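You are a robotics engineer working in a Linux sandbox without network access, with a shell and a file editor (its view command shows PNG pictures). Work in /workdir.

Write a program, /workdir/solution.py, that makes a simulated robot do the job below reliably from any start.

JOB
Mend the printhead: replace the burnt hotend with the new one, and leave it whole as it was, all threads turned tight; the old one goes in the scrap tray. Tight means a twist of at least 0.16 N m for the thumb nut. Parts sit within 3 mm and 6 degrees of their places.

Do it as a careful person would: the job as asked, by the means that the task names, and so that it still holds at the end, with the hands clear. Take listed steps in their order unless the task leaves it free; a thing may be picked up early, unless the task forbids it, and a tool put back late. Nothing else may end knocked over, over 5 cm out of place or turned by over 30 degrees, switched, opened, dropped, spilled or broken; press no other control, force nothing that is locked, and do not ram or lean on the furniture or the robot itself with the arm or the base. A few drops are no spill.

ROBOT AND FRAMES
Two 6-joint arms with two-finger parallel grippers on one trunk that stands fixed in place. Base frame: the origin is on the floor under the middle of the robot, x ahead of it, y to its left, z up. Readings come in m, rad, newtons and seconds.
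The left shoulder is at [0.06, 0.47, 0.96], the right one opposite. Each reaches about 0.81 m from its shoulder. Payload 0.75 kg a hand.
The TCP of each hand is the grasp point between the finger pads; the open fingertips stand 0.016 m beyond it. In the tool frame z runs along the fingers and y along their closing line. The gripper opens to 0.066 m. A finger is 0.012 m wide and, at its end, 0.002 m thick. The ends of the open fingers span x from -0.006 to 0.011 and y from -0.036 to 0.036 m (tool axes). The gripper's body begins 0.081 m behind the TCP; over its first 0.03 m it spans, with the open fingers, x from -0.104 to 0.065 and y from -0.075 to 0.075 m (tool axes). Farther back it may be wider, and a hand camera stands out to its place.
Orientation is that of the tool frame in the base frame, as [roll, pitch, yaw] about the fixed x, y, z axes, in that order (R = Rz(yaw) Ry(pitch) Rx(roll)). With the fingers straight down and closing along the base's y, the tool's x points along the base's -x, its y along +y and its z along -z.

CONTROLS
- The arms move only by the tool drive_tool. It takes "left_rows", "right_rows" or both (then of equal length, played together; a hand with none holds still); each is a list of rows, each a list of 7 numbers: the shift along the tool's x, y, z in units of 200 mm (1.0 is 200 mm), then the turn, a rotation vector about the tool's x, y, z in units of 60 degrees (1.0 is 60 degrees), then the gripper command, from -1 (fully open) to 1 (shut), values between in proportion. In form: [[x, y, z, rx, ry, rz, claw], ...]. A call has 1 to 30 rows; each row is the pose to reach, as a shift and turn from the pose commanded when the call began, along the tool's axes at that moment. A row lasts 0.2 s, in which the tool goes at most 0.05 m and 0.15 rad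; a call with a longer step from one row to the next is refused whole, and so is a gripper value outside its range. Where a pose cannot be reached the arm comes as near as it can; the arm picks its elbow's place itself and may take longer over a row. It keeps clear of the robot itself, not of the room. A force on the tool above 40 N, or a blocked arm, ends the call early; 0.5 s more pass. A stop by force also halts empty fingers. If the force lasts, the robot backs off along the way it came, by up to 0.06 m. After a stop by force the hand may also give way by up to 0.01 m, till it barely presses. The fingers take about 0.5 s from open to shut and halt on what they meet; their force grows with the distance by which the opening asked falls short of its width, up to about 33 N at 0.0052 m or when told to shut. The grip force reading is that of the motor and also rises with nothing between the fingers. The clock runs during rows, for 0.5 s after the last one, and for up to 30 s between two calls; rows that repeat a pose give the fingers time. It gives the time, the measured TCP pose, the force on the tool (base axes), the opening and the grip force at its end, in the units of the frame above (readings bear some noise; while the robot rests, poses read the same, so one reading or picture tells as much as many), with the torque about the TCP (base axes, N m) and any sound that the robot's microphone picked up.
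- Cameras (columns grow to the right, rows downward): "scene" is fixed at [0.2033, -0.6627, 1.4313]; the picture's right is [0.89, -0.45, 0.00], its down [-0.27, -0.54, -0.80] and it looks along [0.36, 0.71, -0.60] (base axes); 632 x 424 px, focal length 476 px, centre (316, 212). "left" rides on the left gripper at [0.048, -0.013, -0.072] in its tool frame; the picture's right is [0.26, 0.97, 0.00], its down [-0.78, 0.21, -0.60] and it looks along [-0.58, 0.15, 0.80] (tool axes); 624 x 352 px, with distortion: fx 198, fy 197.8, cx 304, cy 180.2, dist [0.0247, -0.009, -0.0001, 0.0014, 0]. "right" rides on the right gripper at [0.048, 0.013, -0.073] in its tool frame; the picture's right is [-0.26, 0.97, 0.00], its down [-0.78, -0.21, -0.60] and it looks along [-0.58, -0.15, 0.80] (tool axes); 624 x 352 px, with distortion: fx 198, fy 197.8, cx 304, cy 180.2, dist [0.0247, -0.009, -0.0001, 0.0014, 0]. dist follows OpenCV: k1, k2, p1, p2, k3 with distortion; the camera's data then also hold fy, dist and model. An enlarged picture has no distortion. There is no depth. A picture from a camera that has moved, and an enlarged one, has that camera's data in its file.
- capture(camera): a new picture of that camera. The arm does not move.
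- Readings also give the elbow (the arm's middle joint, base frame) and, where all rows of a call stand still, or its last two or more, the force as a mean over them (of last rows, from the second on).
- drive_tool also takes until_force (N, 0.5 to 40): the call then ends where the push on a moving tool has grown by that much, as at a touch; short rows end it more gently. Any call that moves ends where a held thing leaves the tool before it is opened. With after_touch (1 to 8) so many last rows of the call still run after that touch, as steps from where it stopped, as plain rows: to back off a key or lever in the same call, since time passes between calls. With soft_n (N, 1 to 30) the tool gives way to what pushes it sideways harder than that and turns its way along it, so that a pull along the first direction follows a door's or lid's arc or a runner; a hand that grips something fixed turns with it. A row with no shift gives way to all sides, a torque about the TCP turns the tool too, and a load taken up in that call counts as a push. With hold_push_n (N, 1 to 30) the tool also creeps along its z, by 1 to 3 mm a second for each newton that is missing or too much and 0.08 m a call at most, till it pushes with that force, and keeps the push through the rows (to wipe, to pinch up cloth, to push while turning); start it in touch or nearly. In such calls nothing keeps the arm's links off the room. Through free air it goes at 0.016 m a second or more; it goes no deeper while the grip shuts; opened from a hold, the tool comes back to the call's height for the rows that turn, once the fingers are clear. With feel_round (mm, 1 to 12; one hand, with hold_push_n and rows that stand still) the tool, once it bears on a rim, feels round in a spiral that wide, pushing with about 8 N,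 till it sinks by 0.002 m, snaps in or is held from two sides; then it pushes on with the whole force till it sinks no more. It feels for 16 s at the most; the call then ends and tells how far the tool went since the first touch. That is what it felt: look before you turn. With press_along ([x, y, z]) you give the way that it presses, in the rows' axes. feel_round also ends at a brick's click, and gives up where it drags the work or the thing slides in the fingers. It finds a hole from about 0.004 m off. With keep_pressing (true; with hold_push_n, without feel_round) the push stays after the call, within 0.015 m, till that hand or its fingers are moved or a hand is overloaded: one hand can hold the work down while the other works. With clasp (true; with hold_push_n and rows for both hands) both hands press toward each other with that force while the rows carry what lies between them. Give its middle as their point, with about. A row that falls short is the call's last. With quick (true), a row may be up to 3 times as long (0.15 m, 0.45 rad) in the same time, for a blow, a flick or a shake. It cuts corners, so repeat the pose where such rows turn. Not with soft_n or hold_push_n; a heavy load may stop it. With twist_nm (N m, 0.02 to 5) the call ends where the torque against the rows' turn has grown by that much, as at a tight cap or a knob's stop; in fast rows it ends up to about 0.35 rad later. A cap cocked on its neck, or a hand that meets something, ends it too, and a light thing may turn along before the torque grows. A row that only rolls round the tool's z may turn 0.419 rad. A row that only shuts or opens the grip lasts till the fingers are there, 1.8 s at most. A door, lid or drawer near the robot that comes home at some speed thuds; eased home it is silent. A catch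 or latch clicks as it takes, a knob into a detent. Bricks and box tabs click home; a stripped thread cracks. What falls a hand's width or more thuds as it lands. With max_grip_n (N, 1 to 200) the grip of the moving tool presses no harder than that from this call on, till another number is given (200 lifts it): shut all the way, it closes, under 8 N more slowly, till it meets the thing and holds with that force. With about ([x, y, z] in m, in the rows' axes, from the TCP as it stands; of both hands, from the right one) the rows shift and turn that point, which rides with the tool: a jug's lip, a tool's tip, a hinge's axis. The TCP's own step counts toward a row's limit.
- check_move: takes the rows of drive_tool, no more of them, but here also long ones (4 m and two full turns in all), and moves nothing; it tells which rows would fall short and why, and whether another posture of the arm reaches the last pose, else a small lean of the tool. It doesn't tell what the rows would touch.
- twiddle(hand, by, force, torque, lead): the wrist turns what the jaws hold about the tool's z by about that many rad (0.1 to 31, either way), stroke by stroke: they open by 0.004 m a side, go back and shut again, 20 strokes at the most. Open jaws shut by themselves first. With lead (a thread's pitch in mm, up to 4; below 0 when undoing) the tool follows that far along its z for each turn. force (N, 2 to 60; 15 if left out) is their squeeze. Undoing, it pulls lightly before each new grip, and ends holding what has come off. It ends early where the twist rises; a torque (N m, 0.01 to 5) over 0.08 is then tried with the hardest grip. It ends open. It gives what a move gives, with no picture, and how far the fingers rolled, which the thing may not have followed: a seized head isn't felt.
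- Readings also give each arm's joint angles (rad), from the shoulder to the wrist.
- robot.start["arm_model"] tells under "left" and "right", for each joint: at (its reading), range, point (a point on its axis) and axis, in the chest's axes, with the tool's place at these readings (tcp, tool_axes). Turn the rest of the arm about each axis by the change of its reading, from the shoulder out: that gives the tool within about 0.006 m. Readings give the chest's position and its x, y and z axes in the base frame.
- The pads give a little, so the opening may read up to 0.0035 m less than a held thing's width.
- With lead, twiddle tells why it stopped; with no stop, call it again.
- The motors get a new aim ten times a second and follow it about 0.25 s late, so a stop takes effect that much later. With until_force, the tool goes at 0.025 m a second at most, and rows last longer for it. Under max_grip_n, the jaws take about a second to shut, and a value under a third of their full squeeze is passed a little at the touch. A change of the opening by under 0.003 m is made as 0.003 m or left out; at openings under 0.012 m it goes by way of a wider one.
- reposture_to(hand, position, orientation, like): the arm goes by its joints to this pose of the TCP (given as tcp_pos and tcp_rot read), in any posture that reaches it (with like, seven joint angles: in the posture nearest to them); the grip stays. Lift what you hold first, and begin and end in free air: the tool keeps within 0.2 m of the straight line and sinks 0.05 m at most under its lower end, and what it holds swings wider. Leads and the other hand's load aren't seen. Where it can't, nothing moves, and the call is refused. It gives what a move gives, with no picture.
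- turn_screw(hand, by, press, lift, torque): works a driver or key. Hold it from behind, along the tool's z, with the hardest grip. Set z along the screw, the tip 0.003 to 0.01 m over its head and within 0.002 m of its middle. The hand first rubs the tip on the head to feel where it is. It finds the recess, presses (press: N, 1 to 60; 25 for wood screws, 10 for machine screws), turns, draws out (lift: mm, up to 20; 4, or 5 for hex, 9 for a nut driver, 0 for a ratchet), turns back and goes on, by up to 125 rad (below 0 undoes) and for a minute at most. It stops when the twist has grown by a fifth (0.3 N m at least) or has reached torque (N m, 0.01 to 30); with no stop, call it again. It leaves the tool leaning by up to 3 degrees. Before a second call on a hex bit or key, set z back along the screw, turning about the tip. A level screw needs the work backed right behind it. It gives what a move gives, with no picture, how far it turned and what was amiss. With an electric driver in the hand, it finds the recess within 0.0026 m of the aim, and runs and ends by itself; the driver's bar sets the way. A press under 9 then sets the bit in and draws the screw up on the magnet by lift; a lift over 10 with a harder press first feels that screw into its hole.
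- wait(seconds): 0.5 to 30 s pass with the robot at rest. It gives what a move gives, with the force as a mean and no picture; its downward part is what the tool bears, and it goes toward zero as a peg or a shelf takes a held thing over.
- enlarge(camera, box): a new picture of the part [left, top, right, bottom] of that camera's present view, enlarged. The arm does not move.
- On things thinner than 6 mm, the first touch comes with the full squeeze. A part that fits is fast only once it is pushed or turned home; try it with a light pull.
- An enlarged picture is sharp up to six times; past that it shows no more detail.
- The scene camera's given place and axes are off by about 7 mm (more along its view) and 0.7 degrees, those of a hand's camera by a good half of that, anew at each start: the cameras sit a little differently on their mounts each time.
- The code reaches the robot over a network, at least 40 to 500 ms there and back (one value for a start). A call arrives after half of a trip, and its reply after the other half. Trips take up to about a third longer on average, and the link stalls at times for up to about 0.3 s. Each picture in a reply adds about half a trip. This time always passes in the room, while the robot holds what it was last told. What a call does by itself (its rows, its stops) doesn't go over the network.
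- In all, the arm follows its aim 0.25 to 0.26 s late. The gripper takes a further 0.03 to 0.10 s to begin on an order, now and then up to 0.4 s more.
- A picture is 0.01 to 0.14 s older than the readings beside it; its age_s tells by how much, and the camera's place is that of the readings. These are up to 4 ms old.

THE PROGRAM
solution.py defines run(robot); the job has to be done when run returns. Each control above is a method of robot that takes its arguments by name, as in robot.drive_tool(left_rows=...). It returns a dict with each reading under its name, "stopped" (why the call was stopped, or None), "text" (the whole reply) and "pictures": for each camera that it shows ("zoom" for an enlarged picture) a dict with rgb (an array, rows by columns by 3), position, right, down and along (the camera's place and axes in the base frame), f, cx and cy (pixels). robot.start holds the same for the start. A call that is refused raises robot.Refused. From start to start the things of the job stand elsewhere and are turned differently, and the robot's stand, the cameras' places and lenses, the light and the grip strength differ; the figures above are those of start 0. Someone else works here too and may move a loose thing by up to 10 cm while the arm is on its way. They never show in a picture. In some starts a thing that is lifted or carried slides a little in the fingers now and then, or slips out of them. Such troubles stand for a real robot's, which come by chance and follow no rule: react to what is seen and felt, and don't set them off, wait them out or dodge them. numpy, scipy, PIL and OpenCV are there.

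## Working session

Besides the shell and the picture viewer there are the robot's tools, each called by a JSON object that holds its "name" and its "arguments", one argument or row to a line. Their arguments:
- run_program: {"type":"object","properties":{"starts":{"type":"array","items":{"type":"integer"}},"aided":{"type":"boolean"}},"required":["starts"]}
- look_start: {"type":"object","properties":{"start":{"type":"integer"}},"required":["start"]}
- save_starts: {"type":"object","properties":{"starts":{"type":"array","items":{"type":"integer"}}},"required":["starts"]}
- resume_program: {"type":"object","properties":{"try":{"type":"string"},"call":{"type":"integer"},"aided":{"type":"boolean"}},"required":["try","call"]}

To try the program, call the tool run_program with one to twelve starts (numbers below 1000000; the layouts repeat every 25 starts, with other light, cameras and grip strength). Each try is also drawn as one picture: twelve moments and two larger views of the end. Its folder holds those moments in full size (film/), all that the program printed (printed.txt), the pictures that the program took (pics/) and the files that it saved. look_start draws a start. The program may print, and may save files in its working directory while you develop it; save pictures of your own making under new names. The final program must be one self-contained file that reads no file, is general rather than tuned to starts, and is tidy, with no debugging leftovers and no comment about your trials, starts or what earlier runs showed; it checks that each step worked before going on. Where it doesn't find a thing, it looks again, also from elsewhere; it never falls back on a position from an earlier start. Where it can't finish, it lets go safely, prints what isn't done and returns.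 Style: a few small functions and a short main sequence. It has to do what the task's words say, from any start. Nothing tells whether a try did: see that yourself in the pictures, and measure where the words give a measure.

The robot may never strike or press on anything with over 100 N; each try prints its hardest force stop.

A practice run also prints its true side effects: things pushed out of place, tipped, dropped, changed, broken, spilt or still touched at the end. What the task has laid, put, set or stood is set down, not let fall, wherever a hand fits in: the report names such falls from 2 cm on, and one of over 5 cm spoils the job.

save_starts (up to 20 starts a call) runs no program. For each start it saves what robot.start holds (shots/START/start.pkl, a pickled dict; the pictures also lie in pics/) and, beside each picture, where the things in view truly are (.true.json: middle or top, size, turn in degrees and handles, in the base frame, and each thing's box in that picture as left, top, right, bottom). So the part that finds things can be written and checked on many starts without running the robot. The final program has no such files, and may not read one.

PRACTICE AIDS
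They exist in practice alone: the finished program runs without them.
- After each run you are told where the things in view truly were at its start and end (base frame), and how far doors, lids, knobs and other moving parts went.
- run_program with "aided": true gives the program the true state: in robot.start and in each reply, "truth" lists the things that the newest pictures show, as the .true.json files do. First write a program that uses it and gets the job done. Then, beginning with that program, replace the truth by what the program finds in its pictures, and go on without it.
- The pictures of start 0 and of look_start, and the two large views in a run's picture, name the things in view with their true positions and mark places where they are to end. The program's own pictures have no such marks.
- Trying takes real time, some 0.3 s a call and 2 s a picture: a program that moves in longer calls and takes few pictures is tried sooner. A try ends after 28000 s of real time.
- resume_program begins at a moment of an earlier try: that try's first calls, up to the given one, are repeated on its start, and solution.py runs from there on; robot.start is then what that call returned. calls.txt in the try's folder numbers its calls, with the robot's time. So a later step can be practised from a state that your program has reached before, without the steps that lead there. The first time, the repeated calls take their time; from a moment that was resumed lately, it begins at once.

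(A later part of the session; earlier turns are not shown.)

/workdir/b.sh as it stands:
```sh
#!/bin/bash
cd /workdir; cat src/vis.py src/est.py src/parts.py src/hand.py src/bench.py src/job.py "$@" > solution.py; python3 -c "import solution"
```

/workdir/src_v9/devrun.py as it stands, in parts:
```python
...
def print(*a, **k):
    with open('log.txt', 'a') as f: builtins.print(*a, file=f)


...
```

{"name": "run_program", "arguments": {
  "starts": [100,101,102,103,104,105,106,107,108,109]
}}

```text
start 100: the program ran to its end; ended at 956 s after 542 calls; force stops 0; side effects: none; picture: runs/047_start100/film.png
truly, at the start (base frame, m): print head stand middle [0.478, 0.362, 0.782], turned -95.0 degrees; new hotend middle [0.658, 0.059, 0.76], turned 93.0 degrees; clamp plate middle [0.479, 0.372, 0.788], turned -95.0 degrees; heat sink fan middle [0.479, 0.372, 0.799], turned -95.0 degrees; fan guard middle [0.479, 0.372, 0.811], turned -95.0 degrees; air duct middle [0.483, 0.411, 0.776], turned -95.0 degrees; thumb nut middle [0.498, 0.351, 0.821], turned -95.0 degrees; thumb nut middle [0.461, 0.394, 0.821], turned -95.0 degrees; scrap tray top [0.665, -0.323, 0.752], turned -89.0 degrees; print head board middle [0.591, -0.129, 0.744], turned -89.0 degrees
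truly, at the end (base frame, m): print head stand middle [0.473, 0.365, 0.782], turned -92.0 degrees; clamp plate middle [0.473, 0.375, 0.788], turned -92.0 degrees; heat sink fan middle [0.473, 0.375, 0.799], turned -92.0 degrees; fan guard middle [0.473, 0.375, 0.811], turned -92.0 degrees; air duct middle [0.475, 0.414, 0.776], turned -92.0 degrees; thumb nut middle [0.493, 0.354, 0.821], turned -78.0 degrees; thumb nut middle [0.454, 0.395, 0.821], turned -86.0 degrees; burnt hotend middle [0.66, -0.322, 0.764], turned -173.0 degrees; scrap tray top [0.665, -0.323, 0.752], turned -89.0 degrees; scrap tray middle [0.665, -0.323, 0.763], turned -89.0 degrees; print head board middle [0.591, -0.129, 0.744], turned -89.0 degrees; print head leaflet middle [0.862, -0.15, 0.873], turned -90.0 degrees
The printhead is mended.

start 101: the program ran to its end; ended at 1058 s after 538 calls; force stops 0; side effects: none; picture: runs/047_start101/film.png
truly, at the start (base frame, m): print head stand middle [0.561, 0.337, 0.782], turned -92.0 degrees; new hotend middle [0.663, 0.066, 0.76], turned 89.0 degrees; clamp plate middle [0.562, 0.347, 0.788], turned -92.0 degrees; heat sink fan middle [0.562, 0.347, 0.799], turned -92.0 degrees; fan guard middle [0.562, 0.347, 0.811], turned -92.0 degrees; air duct middle [0.563, 0.386, 0.776], turned -92.0 degrees; thumb nut middle [0.581, 0.326, 0.821], turned -92.0 degrees; thumb nut middle [0.542, 0.368, 0.821], turned -92.0 degrees; scrap tray top [0.644, -0.316, 0.752], turned -93.0 degrees; print head board middle [0.584, -0.118, 0.744], turned -93.0 degrees
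truly, at the end (base frame, m): print head stand middle [0.56, 0.338, 0.782], turned -91.0 degrees; clamp plate middle [0.561, 0.348, 0.788], turned -91.0 degrees; heat sink fan middle [0.561, 0.348, 0.799], turned -91.0 degrees; fan guard middle [0.561, 0.348, 0.811], turned -91.0 degrees; air duct middle [0.561, 0.387, 0.776], turned -91.0 degrees; thumb nut middle [0.58, 0.328, 0.821], turned -90.0 degrees; thumb nut middle [0.541, 0.369, 0.821], turned -152.0 degrees; burnt hotend middle [0.639, -0.316, 0.764], turned -157.0 degrees; scrap tray top [0.644, -0.316, 0.752], turned -93.0 degrees; scrap tray middle [0.644, -0.316, 0.763], turned -93.0 degrees; print head board middle [0.584, -0.118, 0.744], turned -93.0 degrees; print head leaflet middle [0.862, -0.15, 0.873], turned -90.0 degrees
The printhead is mended.

start 102: the program ran to its end; ended at 989 s after 541 calls; force stops 0; side effects: none; picture: runs/047_start102/film.png
truly, at the start (base frame, m): print head stand middle [0.516, 0.411, 0.782], turned -83.0 degrees; new hotend middle [0.657, 0.052, 0.76], turned 91.0 degrees; clamp plate middle [0.515, 0.421, 0.788], turned -83.0 degrees; heat sink fan middle [0.515, 0.421, 0.799], turned -83.0 degrees; fan guard middle [0.515, 0.421, 0.811], turned -83.0 degrees; air duct middle [0.51, 0.459, 0.776], turned -83.0 degrees; thumb nut middle [0.537, 0.403, 0.821], turned -83.0 degrees; thumb nut middle [0.492, 0.438, 0.821], turned -83.0 degrees; scrap tray top [0.65, -0.33, 0.752], turned -91.0 degrees; print head board middle [0.584, -0.134, 0.744], turned -91.0 degrees
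truly, at the end (base frame, m): print head stand middle [0.514, 0.412, 0.782], turned -82.0 degrees; clamp plate middle [0.513, 0.422, 0.788], turned -82.0 degrees; heat sink fan middle [0.513, 0.422, 0.799], turned -82.0 degrees; fan guard middle [0.513, 0.422, 0.811], turned -82.0 degrees; air duct middle [0.507, 0.461, 0.776], turned -82.0 degrees; thumb nut middle [0.535, 0.405, 0.821], turned -77.0 degrees; thumb nut middle [0.49, 0.439, 0.821], turned -83.0 degrees; burnt hotend middle [0.646, -0.329, 0.764], turned 162.0 degrees; scrap tray top [0.65, -0.33, 0.752], turned -91.0 degrees; scrap tray middle [0.65, -0.33, 0.763], turned -91.0 degrees; print head board middle [0.584, -0.134, 0.744], turned -91.0 degrees; print head leaflet middle [0.862, -0.15, 0.873], turned -90.0 degrees
The printhead is mended.

start 103: the program ran to its end; ended at 867 s after 424 calls; force stops 0; side effects: ph clamp on the floor; picture: runs/047_start103/film.png
truly, at the start (base frame, m): print head stand middle [0.494, 0.303, 0.782], turned -74.0 degrees; new hotend middle [0.658, 0.059, 0.76], turned 90.0 degrees; clamp plate middle [0.491, 0.312, 0.788], turned -74.0 degrees; heat sink fan middle [0.491, 0.312, 0.799], turned -74.0 degrees; fan guard middle [0.491, 0.312, 0.811], turned -74.0 degrees; air duct middle [0.48, 0.35, 0.776], turned -74.0 degrees; thumb nut middle [0.516, 0.299, 0.821], turned -74.0 degrees; thumb nut middle [0.466, 0.326, 0.821], turned -74.0 degrees; scrap tray top [0.648, -0.323, 0.752], turned -92.0 degrees; print head board middle [0.583, -0.126, 0.744], turned -92.0 degrees
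truly, at the end (base frame, m): print head stand middle [0.491, 0.304, 0.782], turned -72.0 degrees; new hotend middle [0.486, 0.32, 0.772], turned 113.0 degrees; clamp plate middle [-0.15, 0.49, 0.004], turned 155.0 degrees; heat sink fan middle [0.591, 0.371, 0.747], turned -74.0 degrees; fan guard middle [0.472, 0.484, 0.744], turned -73.0 degrees; air duct middle [0.476, 0.351, 0.776], turned -73.0 degrees; thumb nut middle [0.438, 0.42, 0.746], turned -34.0 degrees; thumb nut middle [0.508, 0.43, 0.746], turned -36.0 degrees; burnt hotend middle [0.642, -0.324, 0.764], turned -174.0 degrees; scrap tray top [0.648, -0.323, 0.752], turned -92.0 degrees; scrap tray middle [0.648, -0.323, 0.763], turned -92.0 degrees; print head board middle [0.583, -0.126, 0.744], turned -92.0 degrees; print head leaflet middle [0.862, -0.15, 0.873], turned -90.0 degrees
Trying again: stopped in row 16 (left hand): the held thing left the tool; the commanded pose is now the measured one.
Giving up: the clamp plate is nowhere to be seen. Not done:
  put on clamp plate
  put on fan
  put on fan guard
  tighten thumb nut
  tighten thumb nut

start 104: the program ran to its end; ended at 974 s after 551 calls; force stops 0; side effects: none; picture: runs/047_start104/film.png
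truly, at the start (base frame, m): print head stand middle [0.461, 0.282, 0.782], turned -81.0 degrees; new hotend middle [0.649, 0.051, 0.76], turned 93.0 degrees; clamp plate middle [0.459, 0.291, 0.788], turned -81.0 degrees; heat sink fan middle [0.459, 0.291, 0.799], turned -81.0 degrees; fan guard middle [0.459, 0.291, 0.811], turned -81.0 degrees; air duct middle [0.454, 0.33, 0.776], turned -81.0 degrees; thumb nut middle [0.482, 0.275, 0.821], turned -81.0 degrees; thumb nut middle [0.437, 0.308, 0.821], turned -81.0 degrees; scrap tray top [0.655, -0.331, 0.752], turned -89.0 degrees; print head board middle [0.582, -0.137, 0.744], turned -89.0 degrees
truly, at the end (base frame, m): print head stand middle [0.458, 0.283, 0.782], turned -80.0 degrees; clamp plate middle [0.457, 0.293, 0.788], turned -80.0 degrees; heat sink fan middle [0.457, 0.293, 0.799], turned -81.0 degrees; fan guard middle [0.457, 0.293, 0.811], turned -81.0 degrees; air duct middle [0.45, 0.331, 0.776], turned -81.0 degrees; thumb nut middle [0.48, 0.276, 0.821], turned -57.0 degrees; thumb nut middle [0.434, 0.309, 0.821], turned -60.0 degrees; burnt hotend middle [0.65, -0.326, 0.764], turned 144.0 degrees; scrap tray top [0.655, -0.331, 0.752], turned -89.0 degrees; scrap tray middle [0.655, -0.331, 0.763], turned -89.0 degrees; print head board middle [0.582, -0.137, 0.744], turned -89.0 degrees; print head leaflet middle [0.855, -0.108, 0.873], turned -90.0 degrees
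The printhead is mended.

start 105: the program ran to its end; ended at 2144 s after 903 calls; force stops 0; side effects: none; picture: runs/047_start105/film.png
truly, at the start (base frame, m): print head stand middle [0.565, 0.281, 0.782], turned -99.0 degrees; new hotend middle [0.663, 0.072, 0.76], turned 92.0 degrees; clamp plate middle [0.566, 0.291, 0.788], turned -99.0 degrees; heat sink fan middle [0.566, 0.291, 0.799], turned -99.0 degrees; fan guard middle [0.566, 0.291, 0.811], turned -99.0 degrees; air duct middle [0.572, 0.33, 0.776], turned -99.0 degrees; thumb nut middle [0.583, 0.268, 0.821], turned -99.0 degrees; thumb nut middle [0.55, 0.314, 0.821], turned -99.0 degrees; scrap tray top [0.663, -0.31, 0.752], turned -90.0 degrees; print head board middle [0.593, -0.115, 0.744], turned -90.0 degrees
truly, at the end (base frame, m): print head stand middle [0.565, 0.283, 0.782], turned -100.0 degrees; clamp plate middle [0.567, 0.293, 0.788], turned -100.0 degrees; heat sink fan middle [0.567, 0.293, 0.799], turned -101.0 degrees; fan guard middle [0.567, 0.293, 0.811], turned -100.0 degrees; air duct middle [0.573, 0.332, 0.776], turned -100.0 degrees; thumb nut middle [0.583, 0.27, 0.821], turned -175.0 degrees; thumb nut middle [0.551, 0.317, 0.821], turned -116.0 degrees; burnt hotend middle [0.659, -0.311, 0.764], turned -158.0 degrees; scrap tray top [0.663, -0.31, 0.752], turned -90.0 degrees; scrap tray middle [0.663, -0.31, 0.763], turned -90.0 degrees; print head board middle [0.593, -0.115, 0.744], turned -90.0 degrees; print head leaflet middle [0.862, -0.1, 0.873], turned -90.0 degrees
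Trying again: stopped in row 6 (left hand): the held thing left the tool; the commanded pose is now the measured one.
Trying again: the thumb nut does not sit in its place.
Trying again: the thumb nut does not get tight.
Trying again: the thumb nut does not get tight.
Trying again: the thumb nut does not get tight.
Trying again: the thumb nut does not get tight.
Giving up: the thumb nut does not get tight. Not done:
  tighten thumb nut

start 106: the program ran to its end; ended at 946 s after 545 calls; force stops 0; side effects: none; picture: runs/047_start106/film.png
truly, at the start (base frame, m): print head stand middle [0.501, 0.302, 0.782], turned -84.0 degrees; new hotend middle [0.653, 0.049, 0.76], turned 92.0 degrees; clamp plate middle [0.5, 0.312, 0.788], turned -84.0 degrees; heat sink fan middle [0.5, 0.312, 0.799], turned -84.0 degrees; fan guard middle [0.5, 0.312, 0.811], turned -84.0 degrees; air duct middle [0.495, 0.35, 0.776], turned -84.0 degrees; thumb nut middle [0.522, 0.294, 0.821], turned -84.0 degrees; thumb nut middle [0.478, 0.329, 0.821], turned -84.0 degrees; burnt hotend middle [0.499, 0.319, 0.772], turned 60.0 degrees; scrap tray top [0.651, -0.333, 0.752], turned -90.0 degrees; print head board middle [0.582, -0.138, 0.744], turned -90.0 degrees
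truly, at the end (base frame, m): print head stand middle [0.497, 0.305, 0.782], turned -82.0 degrees; new hotend middle [0.495, 0.321, 0.772], turned 112.0 degrees; clamp plate middle [0.496, 0.315, 0.788], turned -82.0 degrees; heat sink fan middle [0.496, 0.315, 0.799], turned -82.0 degrees; fan guard middle [0.496, 0.315, 0.811], turned -82.0 degrees; air duct middle [0.49, 0.353, 0.776], turned -82.0 degrees; thumb nut middle [0.519, 0.298, 0.821], turned -59.0 degrees; thumb nut middle [0.473, 0.332, 0.821], turned -65.0 degrees; burnt hotend middle [0.648, -0.332, 0.764], turned 172.0 degrees; scrap tray top [0.651, -0.333, 0.752], turned -90.0 degrees; scrap tray middle [0.651, -0.333, 0.763], turned -90.0 degrees; print head board middle [0.582, -0.138, 0.744], turned -90.0 degrees; print head leaflet middle [0.857, -0.13, 0.873], turned -90.0 degrees
The printhead is mended.

start 107: the program ran to its end; ended at 1338 s after 680 calls; force stops 0; side effects: none; picture: runs/047_start107/film.png
truly, at the start (base frame, m): print head stand middle [0.578, 0.309, 0.782], turned -109.0 degrees; new hotend middle [0.667, 0.101, 0.76], turned 92.0 degrees; clamp plate middle [0.581, 0.319, 0.788], turned -109.0 degrees; heat sink fan middle [0.581, 0.319, 0.799], turned -109.0 degrees; fan guard middle [0.581, 0.319, 0.811], turned -109.0 degrees; air duct middle [0.594, 0.356, 0.776], turned -109.0 degrees; thumb nut middle [0.594, 0.293, 0.821], turned -109.0 degrees; thumb nut middle [0.569, 0.344, 0.821], turned -109.0 degrees; scrap tray top [0.665, -0.281, 0.752], turned -90.0 degrees; print head board middle [0.596, -0.086, 0.744], turned -90.0 degrees
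truly, at the end (base frame, m): print head stand middle [0.576, 0.312, 0.782], turned -108.0 degrees; clamp plate middle [0.579, 0.321, 0.788], turned -108.0 degrees; heat sink fan middle [0.579, 0.321, 0.799], turned -108.0 degrees; fan guard middle [0.578, 0.321, 0.811], turned -108.0 degrees; air duct middle [0.591, 0.358, 0.776], turned -108.0 degrees; thumb nut middle [0.592, 0.296, 0.821], turned -120.0 degrees; thumb nut middle [0.566, 0.346, 0.821], turned -108.0 degrees; burnt hotend middle [0.661, -0.281, 0.764], turned -171.0 degrees; scrap tray top [0.665, -0.281, 0.752], turned -90.0 degrees; scrap tray middle [0.665, -0.281, 0.763], turned -90.0 degrees; print head board middle [0.596, -0.086, 0.744], turned -90.0 degrees; print head leaflet middle [0.862, -0.1, 0.873], turned -90.0 degrees
Trying again: stopped in row 10 (left hand): the held thing left the tool; the commanded pose is now the measured one.
Trying again: stopped in row 30 (left hand): the held thing left the tool; the commanded pose is now the measured one.
The printhead is mended.

start 108: the program ran to its end; ended at 1140 s after 604 calls; force stops 0; side effects: none; picture: runs/047_start108/film.png
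truly, at the start (base frame, m): print head stand middle [0.579, 0.365, 0.782], turned -66.0 degrees; new hotend middle [0.644, 0.031, 0.76], turned 94.0 degrees; clamp plate middle [0.575, 0.374, 0.788], turned -66.0 degrees; heat sink fan middle [0.575, 0.374, 0.799], turned -66.0 degrees; fan guard middle [0.575, 0.374, 0.811], turned -66.0 degrees; air duct middle [0.559, 0.41, 0.776], turned -66.0 degrees; thumb nut middle [0.601, 0.364, 0.821], turned -66.0 degrees; thumb nut middle [0.548, 0.384, 0.821], turned -66.0 degrees; burnt hotend middle [0.572, 0.381, 0.772], turned 137.0 degrees; scrap tray top [0.656, -0.351, 0.752], turned -88.0 degrees; print head board middle [0.58, -0.158, 0.744], turned -88.0 degrees
truly, at the end (base frame, m): print head stand middle [0.578, 0.366, 0.782], turned -66.0 degrees; new hotend middle [0.571, 0.382, 0.772], turned -170.0 degrees; clamp plate middle [0.574, 0.376, 0.788], turned -66.0 degrees; heat sink fan middle [0.574, 0.375, 0.799], turned -66.0 degrees; fan guard middle [0.574, 0.376, 0.811], turned -66.0 degrees; air duct middle [0.558, 0.411, 0.776], turned -66.0 degrees; thumb nut middle [0.6, 0.365, 0.821], turned -86.0 degrees; thumb nut middle [0.547, 0.386, 0.821], turned -42.0 degrees; burnt hotend middle [0.652, -0.35, 0.764], turned -169.0 degrees; scrap tray top [0.656, -0.351, 0.752], turned -88.0 degrees; scrap tray middle [0.656, -0.351, 0.763], turned -88.0 degrees; print head board middle [0.58, -0.158, 0.744], turned -88.0 degrees; print head leaflet middle [0.862, -0.15, 0.873], turned -90.0 degrees
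The printhead is mended.

start 109: the program ran to its end; ended at 1064 s after 571 calls; force stops 0; side effects: none; picture: runs/047_start109/film.png
truly, at the start (base frame, m): print head stand middle [0.507, 0.298, 0.782], turned -127.0 degrees; new hotend middle [0.664, 0.068, 0.76], turned 91.0 degrees; clamp plate middle [0.513, 0.306, 0.788], turned -127.0 degrees; heat sink fan middle [0.513, 0.306, 0.799], turned -127.0 degrees; fan guard middle [0.513, 0.306, 0.811], turned -127.0 degrees; air duct middle [0.537, 0.337, 0.776], turned -127.0 degrees; thumb nut middle [0.517, 0.278, 0.821], turned -127.0 degrees; thumb nut middle [0.509, 0.334, 0.821], turned -127.0 degrees; scrap tray top [0.661, -0.314, 0.752], turned -90.0 degrees; print head board middle [0.592, -0.118, 0.744], turned -90.0 degrees
truly, at the end (base frame, m): print head stand middle [0.508, 0.3, 0.782], turned -125.0 degrees; clamp plate middle [0.513, 0.308, 0.788], turned -125.0 degrees; heat sink fan middle [0.513, 0.308, 0.799], turned -125.0 degrees; fan guard middle [0.513, 0.308, 0.811], turned -125.0 degrees; air duct middle [0.535, 0.34, 0.776], turned -125.0 degrees; thumb nut middle [0.518, 0.28, 0.821], turned -145.0 degrees; thumb nut middle [0.508, 0.336, 0.821], turned -155.0 degrees; burnt hotend middle [0.656, -0.314, 0.764], turned -160.0 degrees; scrap tray top [0.661, -0.314, 0.752], turned -90.0 degrees; scrap tray middle [0.661, -0.314, 0.763], turned -90.0 degrees; print head board middle [0.592, -0.118, 0.744], turned -90.0 degrees; print head leaflet middle [0.862, -0.15, 0.873], turned -90.0 degrees
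Trying again: stopped in row 9 (left hand): the held thing left the tool; the commanded pose is now the measured one.
Trying again: the fan guard is not where it was.
The printhead is mended.
```

```bash
cd /workdir; ls runs/047_start103 runs/047_start103/film; cat runs/047_start103/printed.txt | head; head -3 runs/047_start103/calls.txt; grep -n "" runs/047_start103/calls.txt | awk '{t=$2; if (t-p>12) print $0; p=t}' | head -30; ls runs/047_start103/pics | wc -l
```

```text
runs/047_start103:
calls.txt
film
film.png
pics
printed.txt
solution.py

runs/047_start103/film:
00_0s.png
01_27s.png
02_79s.png
03_106s.png
04_144s.png
05_178s.png
06_258s.png
07_324s.png
08_402s.png
09_501s.png
10_691s.png
11_867s.png
Trying again: stopped in row 16 (left hand): the held thing left the tool; the commanded pose is now the measured one.
Giving up: the clamp plate is nowhere to be seen. Not done:
  put on clamp plate
  put on fan
  put on fan guard
  tighten thumb nut
  tighten thumb nut
1 5.1 s drive_tool
2 5.3 s enlarge
3 8.7 s drive_tool
235:235 500.7 s drive_tool
368:368 754.5 s drive_tool
393:393 823.8 s drive_tool
314
```

View /workdir/runs/047_start103/film.png

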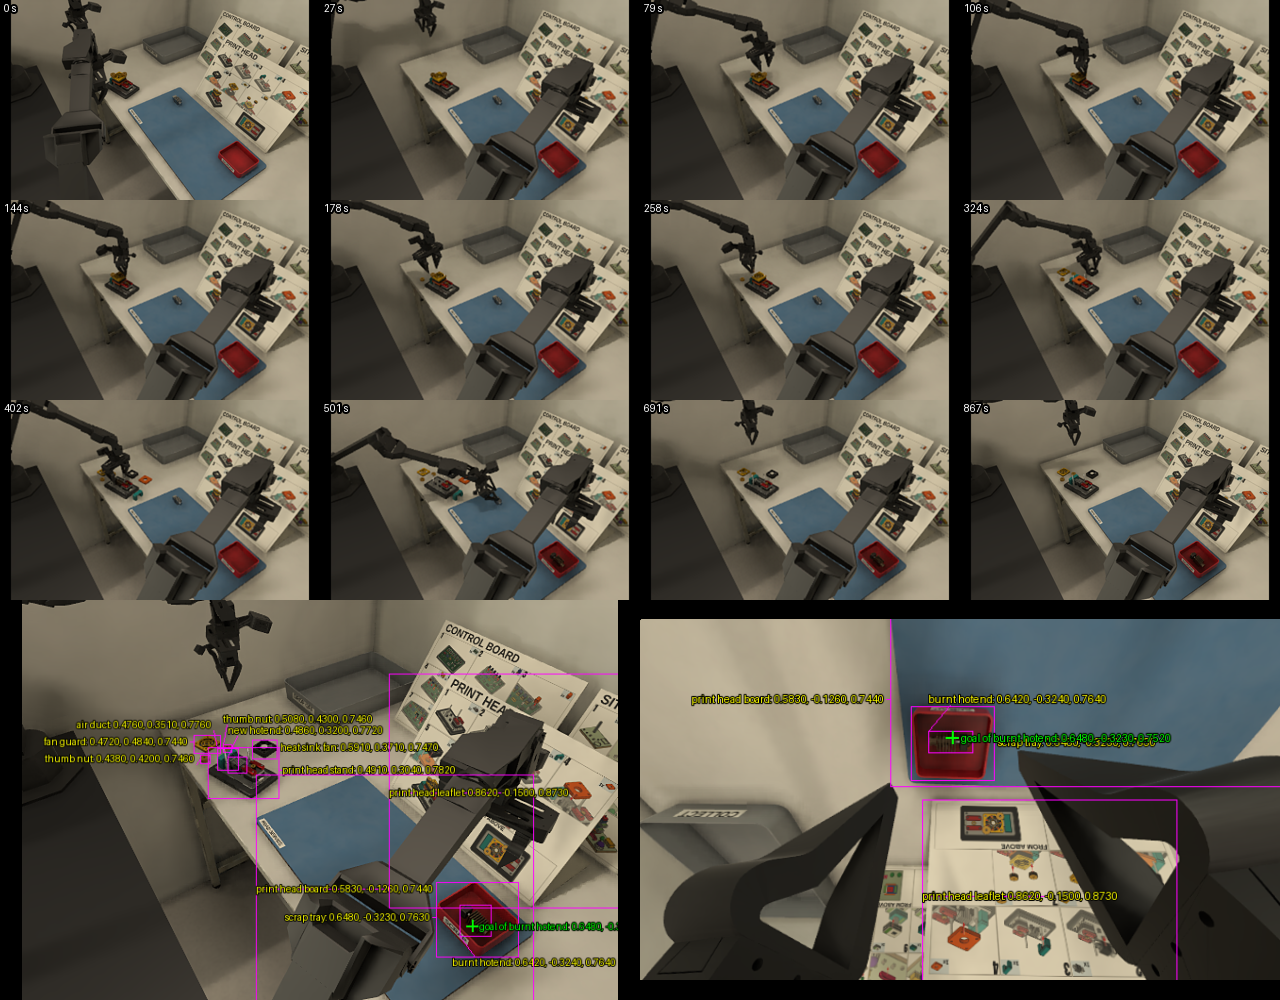

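```bash
cd /workdir; sed -n '318,350p' runs/047_start103/calls.txt | tr '\n' ';'; echo; cp solution.py /workdir/final_047.py; ls runs/047_start103/pics/*.png | sed 's/.*\///' | tr '\n' ' ' | cut -c1200-2200; cat runs/047_start103/pics/$(ls runs/047_start103/pics | grep json | tail -1)
```

```text
318 641.1 s drive_tool;319 643.4 s drive_tool;320 643.6 s enlarge;321 648.1 s drive_tool;322 648.3 s enlarge;323 650.4 s drive_tool;324 650.6 s enlarge;325 652.5 s drive_tool;326 654.3 s drive_tool;327 656.0 s drive_tool;328 658.0 s drive_tool;329 659.9 s drive_tool;330 661.7 s drive_tool;331 663.6 s drive_tool;332 665.5 s drive_tool;333 666.8 s drive_tool;334 668.8 s drive_tool;335 669.0 s enlarge;336 673.7 s drive_tool;337 675.6 s drive_tool;338 677.2 s drive_tool;339 678.3 s drive_tool;340 679.6 s drive_tool;341 685.0 s drive_tool;342 685.2 s enlarge;343 688.1 s drive_tool;344 688.3 s enlarge;345 690.6 s drive_tool;346 690.8 s enlarge;347 693.3 s drive_tool;348 693.5 s enlarge;349 696.2 s drive_tool;350 696.5 s enlarge;
09_zoom.png 310_zoom.png 312_zoom.png 313_zoom.png 321_zoom.png 322_zoom.png 326_zoom.png 329_zoom.png 331_zoom.png 336_zoom.png 338_zoom.png 339_zoom.png 341_zoom.png 342_zoom.png 345_zoom.png 346_zoom.png 356_zoom.png 357_zoom.png 364_zoom.png 366_zoom.png 368_zoom.png 380_zoom.png 387_zoom.png 389_zoom.png 392_zoom.png 394_zoom.png 396_zoom.png 398_zoom.png 400_zoom.png 401_zoom.png 402_zoom.png 404_zoom.png 406_zoom.png 408_zoom.png 410_zoom.png 412_zoom.png 413_zoom.png 416_zoom.png 418_zoom.png 420_zoom.png 422_zoom.png 424_zoom.png 426_zoom.png 428_zoom.png 430_zoom.png 432_zoom.png 434_zoom.png 436_zoom.png 438_zoom.png 439_zoom.png 442_zoom.png 444_zoom.png 445_zoom.png 447_zoom.png 449_zoom.png 450_zoom.png 452_zoom.png 454_zoom.png 455_zoom.png 457_zoom.png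 458_zoom.png 460_zoom.png 462_zoom.png 464_zoom.png 466_zoom.png 
{"position": [0.5431, 0.3855, 0.9937], "right": [-0.0501, 0.9979, -0.0406], "down": [0.8146, 0.0643, 0.5765], "along": [0.578, -0.0042, -0.816], "f": 849.9, "cx": 363.5, "cy": 589.1, "age_s": 0.033}
```

```bash
cd /workdir; cat > solution.py <<'E'
def run(robot):
    print(robot.start['text'][:900])
    for k in range(3):
        r = robot.capture(camera='scene')
        print(r.get('time'), [(t['name'], t.get('centre'), t.get('tilt')) for t in r.get('truth') or [] if 'clamp' in t['name']])
E
```

```text
(no output)
```

{"name": "resume_program", "arguments": {
  "try": "047_start103",
  "call": 336,
  "aided": true
}}

```text
start 103: the program ran to its end; ended at 675 s after 3 calls; force stops 0; side effects: ph clamp on the floor; picture: runs/048_start103/film.png
truly, at the start (base frame, m): print head stand middle [0.494, 0.303, 0.782], turned -74.0 degrees; new hotend middle [0.658, 0.059, 0.76], turned 90.0 degrees; clamp plate middle [0.491, 0.312, 0.788], turned -74.0 degrees; heat sink fan middle [0.491, 0.312, 0.799], turned -74.0 degrees; fan guard middle [0.491, 0.312, 0.811], turned -74.0 degrees; air duct middle [0.48, 0.35, 0.776], turned -74.0 degrees; thumb nut middle [0.516, 0.299, 0.821], turned -74.0 degrees; thumb nut middle [0.466, 0.326, 0.821], turned -74.0 degrees; scrap tray top [0.648, -0.323, 0.752], turned -92.0 degrees; print head board middle [0.583, -0.126, 0.744], turned -92.0 degrees
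truly, at the end (base frame, m): print head stand middle [0.491, 0.304, 0.782], turned -72.0 degrees; new hotend middle [0.486, 0.32, 0.772], turned 113.0 degrees; clamp plate middle [-0.15, 0.49, 0.004], turned 155.0 degrees; heat sink fan middle [0.591, 0.371, 0.747], turned -74.0 degrees; fan guard middle [0.472, 0.484, 0.744], turned -73.0 degrees; air duct middle [0.476, 0.351, 0.776], turned -73.0 degrees; thumb nut middle [0.438, 0.42, 0.746], turned -34.0 degrees; thumb nut middle [0.508, 0.43, 0.746], turned -36.0 degrees; burnt hotend middle [0.642, -0.324, 0.764], turned -174.0 degrees; scrap tray top [0.648, -0.323, 0.752], turned -92.0 degrees; scrap tray middle [0.648, -0.323, 0.763], turned -92.0 degrees; print head board middle [0.583, -0.126, 0.744], turned -92.0 degrees; print head leaflet middle [0.862, -0.15, 0.873], turned -90.0 degrees
time: 673.7
left_tcp_pos: [0.4827, 0.3175, 0.8584]
left_tcp_rot: [3.129, -0.031, -1.304]
left_wrist_force: [5.7, -2.2, 1.4]
left_wrist_torque: [0.04, 0.2, 0.02]
left_opening: 0.0
left_grip_force: 26.6
left_joint angles: [0.332, 0.456, 0.0, 1.621, 0.038, 1.056, 2.15]
left_elbow: [0.235, 0.41, 1.2031]
right_tcp_pos: [0.5885, -0.32, 0.9951]
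right_tcp_rot: [-3.1, 0.025, -2.827]
right_wrist_force: [-0.3, -1.1, -0.1]
right_wrist_torque: [0.03, -0.01, 0.0]
right_opening: 0.037
right_grip_force: 0.1
right_joint angles: [0.291, 0.761, 0.0, 0.614, -0.042, 1.742, -0.031]
right_elbow: [0.2991, -0.3978, 1.136]
left joints allow a turn about the tool's z of: [5.061, -0.873]
chest position: [-0.0, -0.0, 0.9601]
chest axes: [[1.0, 0.0, 0.0], [0.0, 1.0, 0.0], [0.0, 0.0, 1.0]]
stopped in row 16 (left hand): the held thing left the tool; the commanded pose is now the measured one
None [('clamp plate', [0.081, 0.523, 0.051], 93)]
None [('clamp plate', [-0.108, 0.572, 0.042], 82)]
None [('clamp plate', [-0.147, 0.491, 0.007], 5)]
```

```bash
cd /workdir; ./b.sh; wc -l solution.py; cmp solution.py final_047.py; ls runs | tail -20; cat runs/047_start105/printed.txt; wc -l runs/047_start105/calls.txt; ls runs/047_start105/pics | wc -l
```

```text
1816 solution.py
045_start49
046_start51
046_start53
046_start54
046_start55
046_start56
046_start57
046_start59
046_start60
047_start100
047_start101
047_start102
047_start103
047_start104
047_start105
047_start106
047_start107
047_start108
047_start109
048_start103
Trying again: stopped in row 6 (left hand): the held thing left the tool; the commanded pose is now the measured one.
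Trying again: the thumb nut does not sit in its place.
Trying again: the thumb nut does not get tight.
Trying again: the thumb nut does not get tight.
Trying again: the thumb nut does not get tight.
Trying again: the thumb nut does not get tight.
Giving up: the thumb nut does not get tight. Not done:
  tighten thumb nut
903 runs/047_start105/calls.txt
532
```

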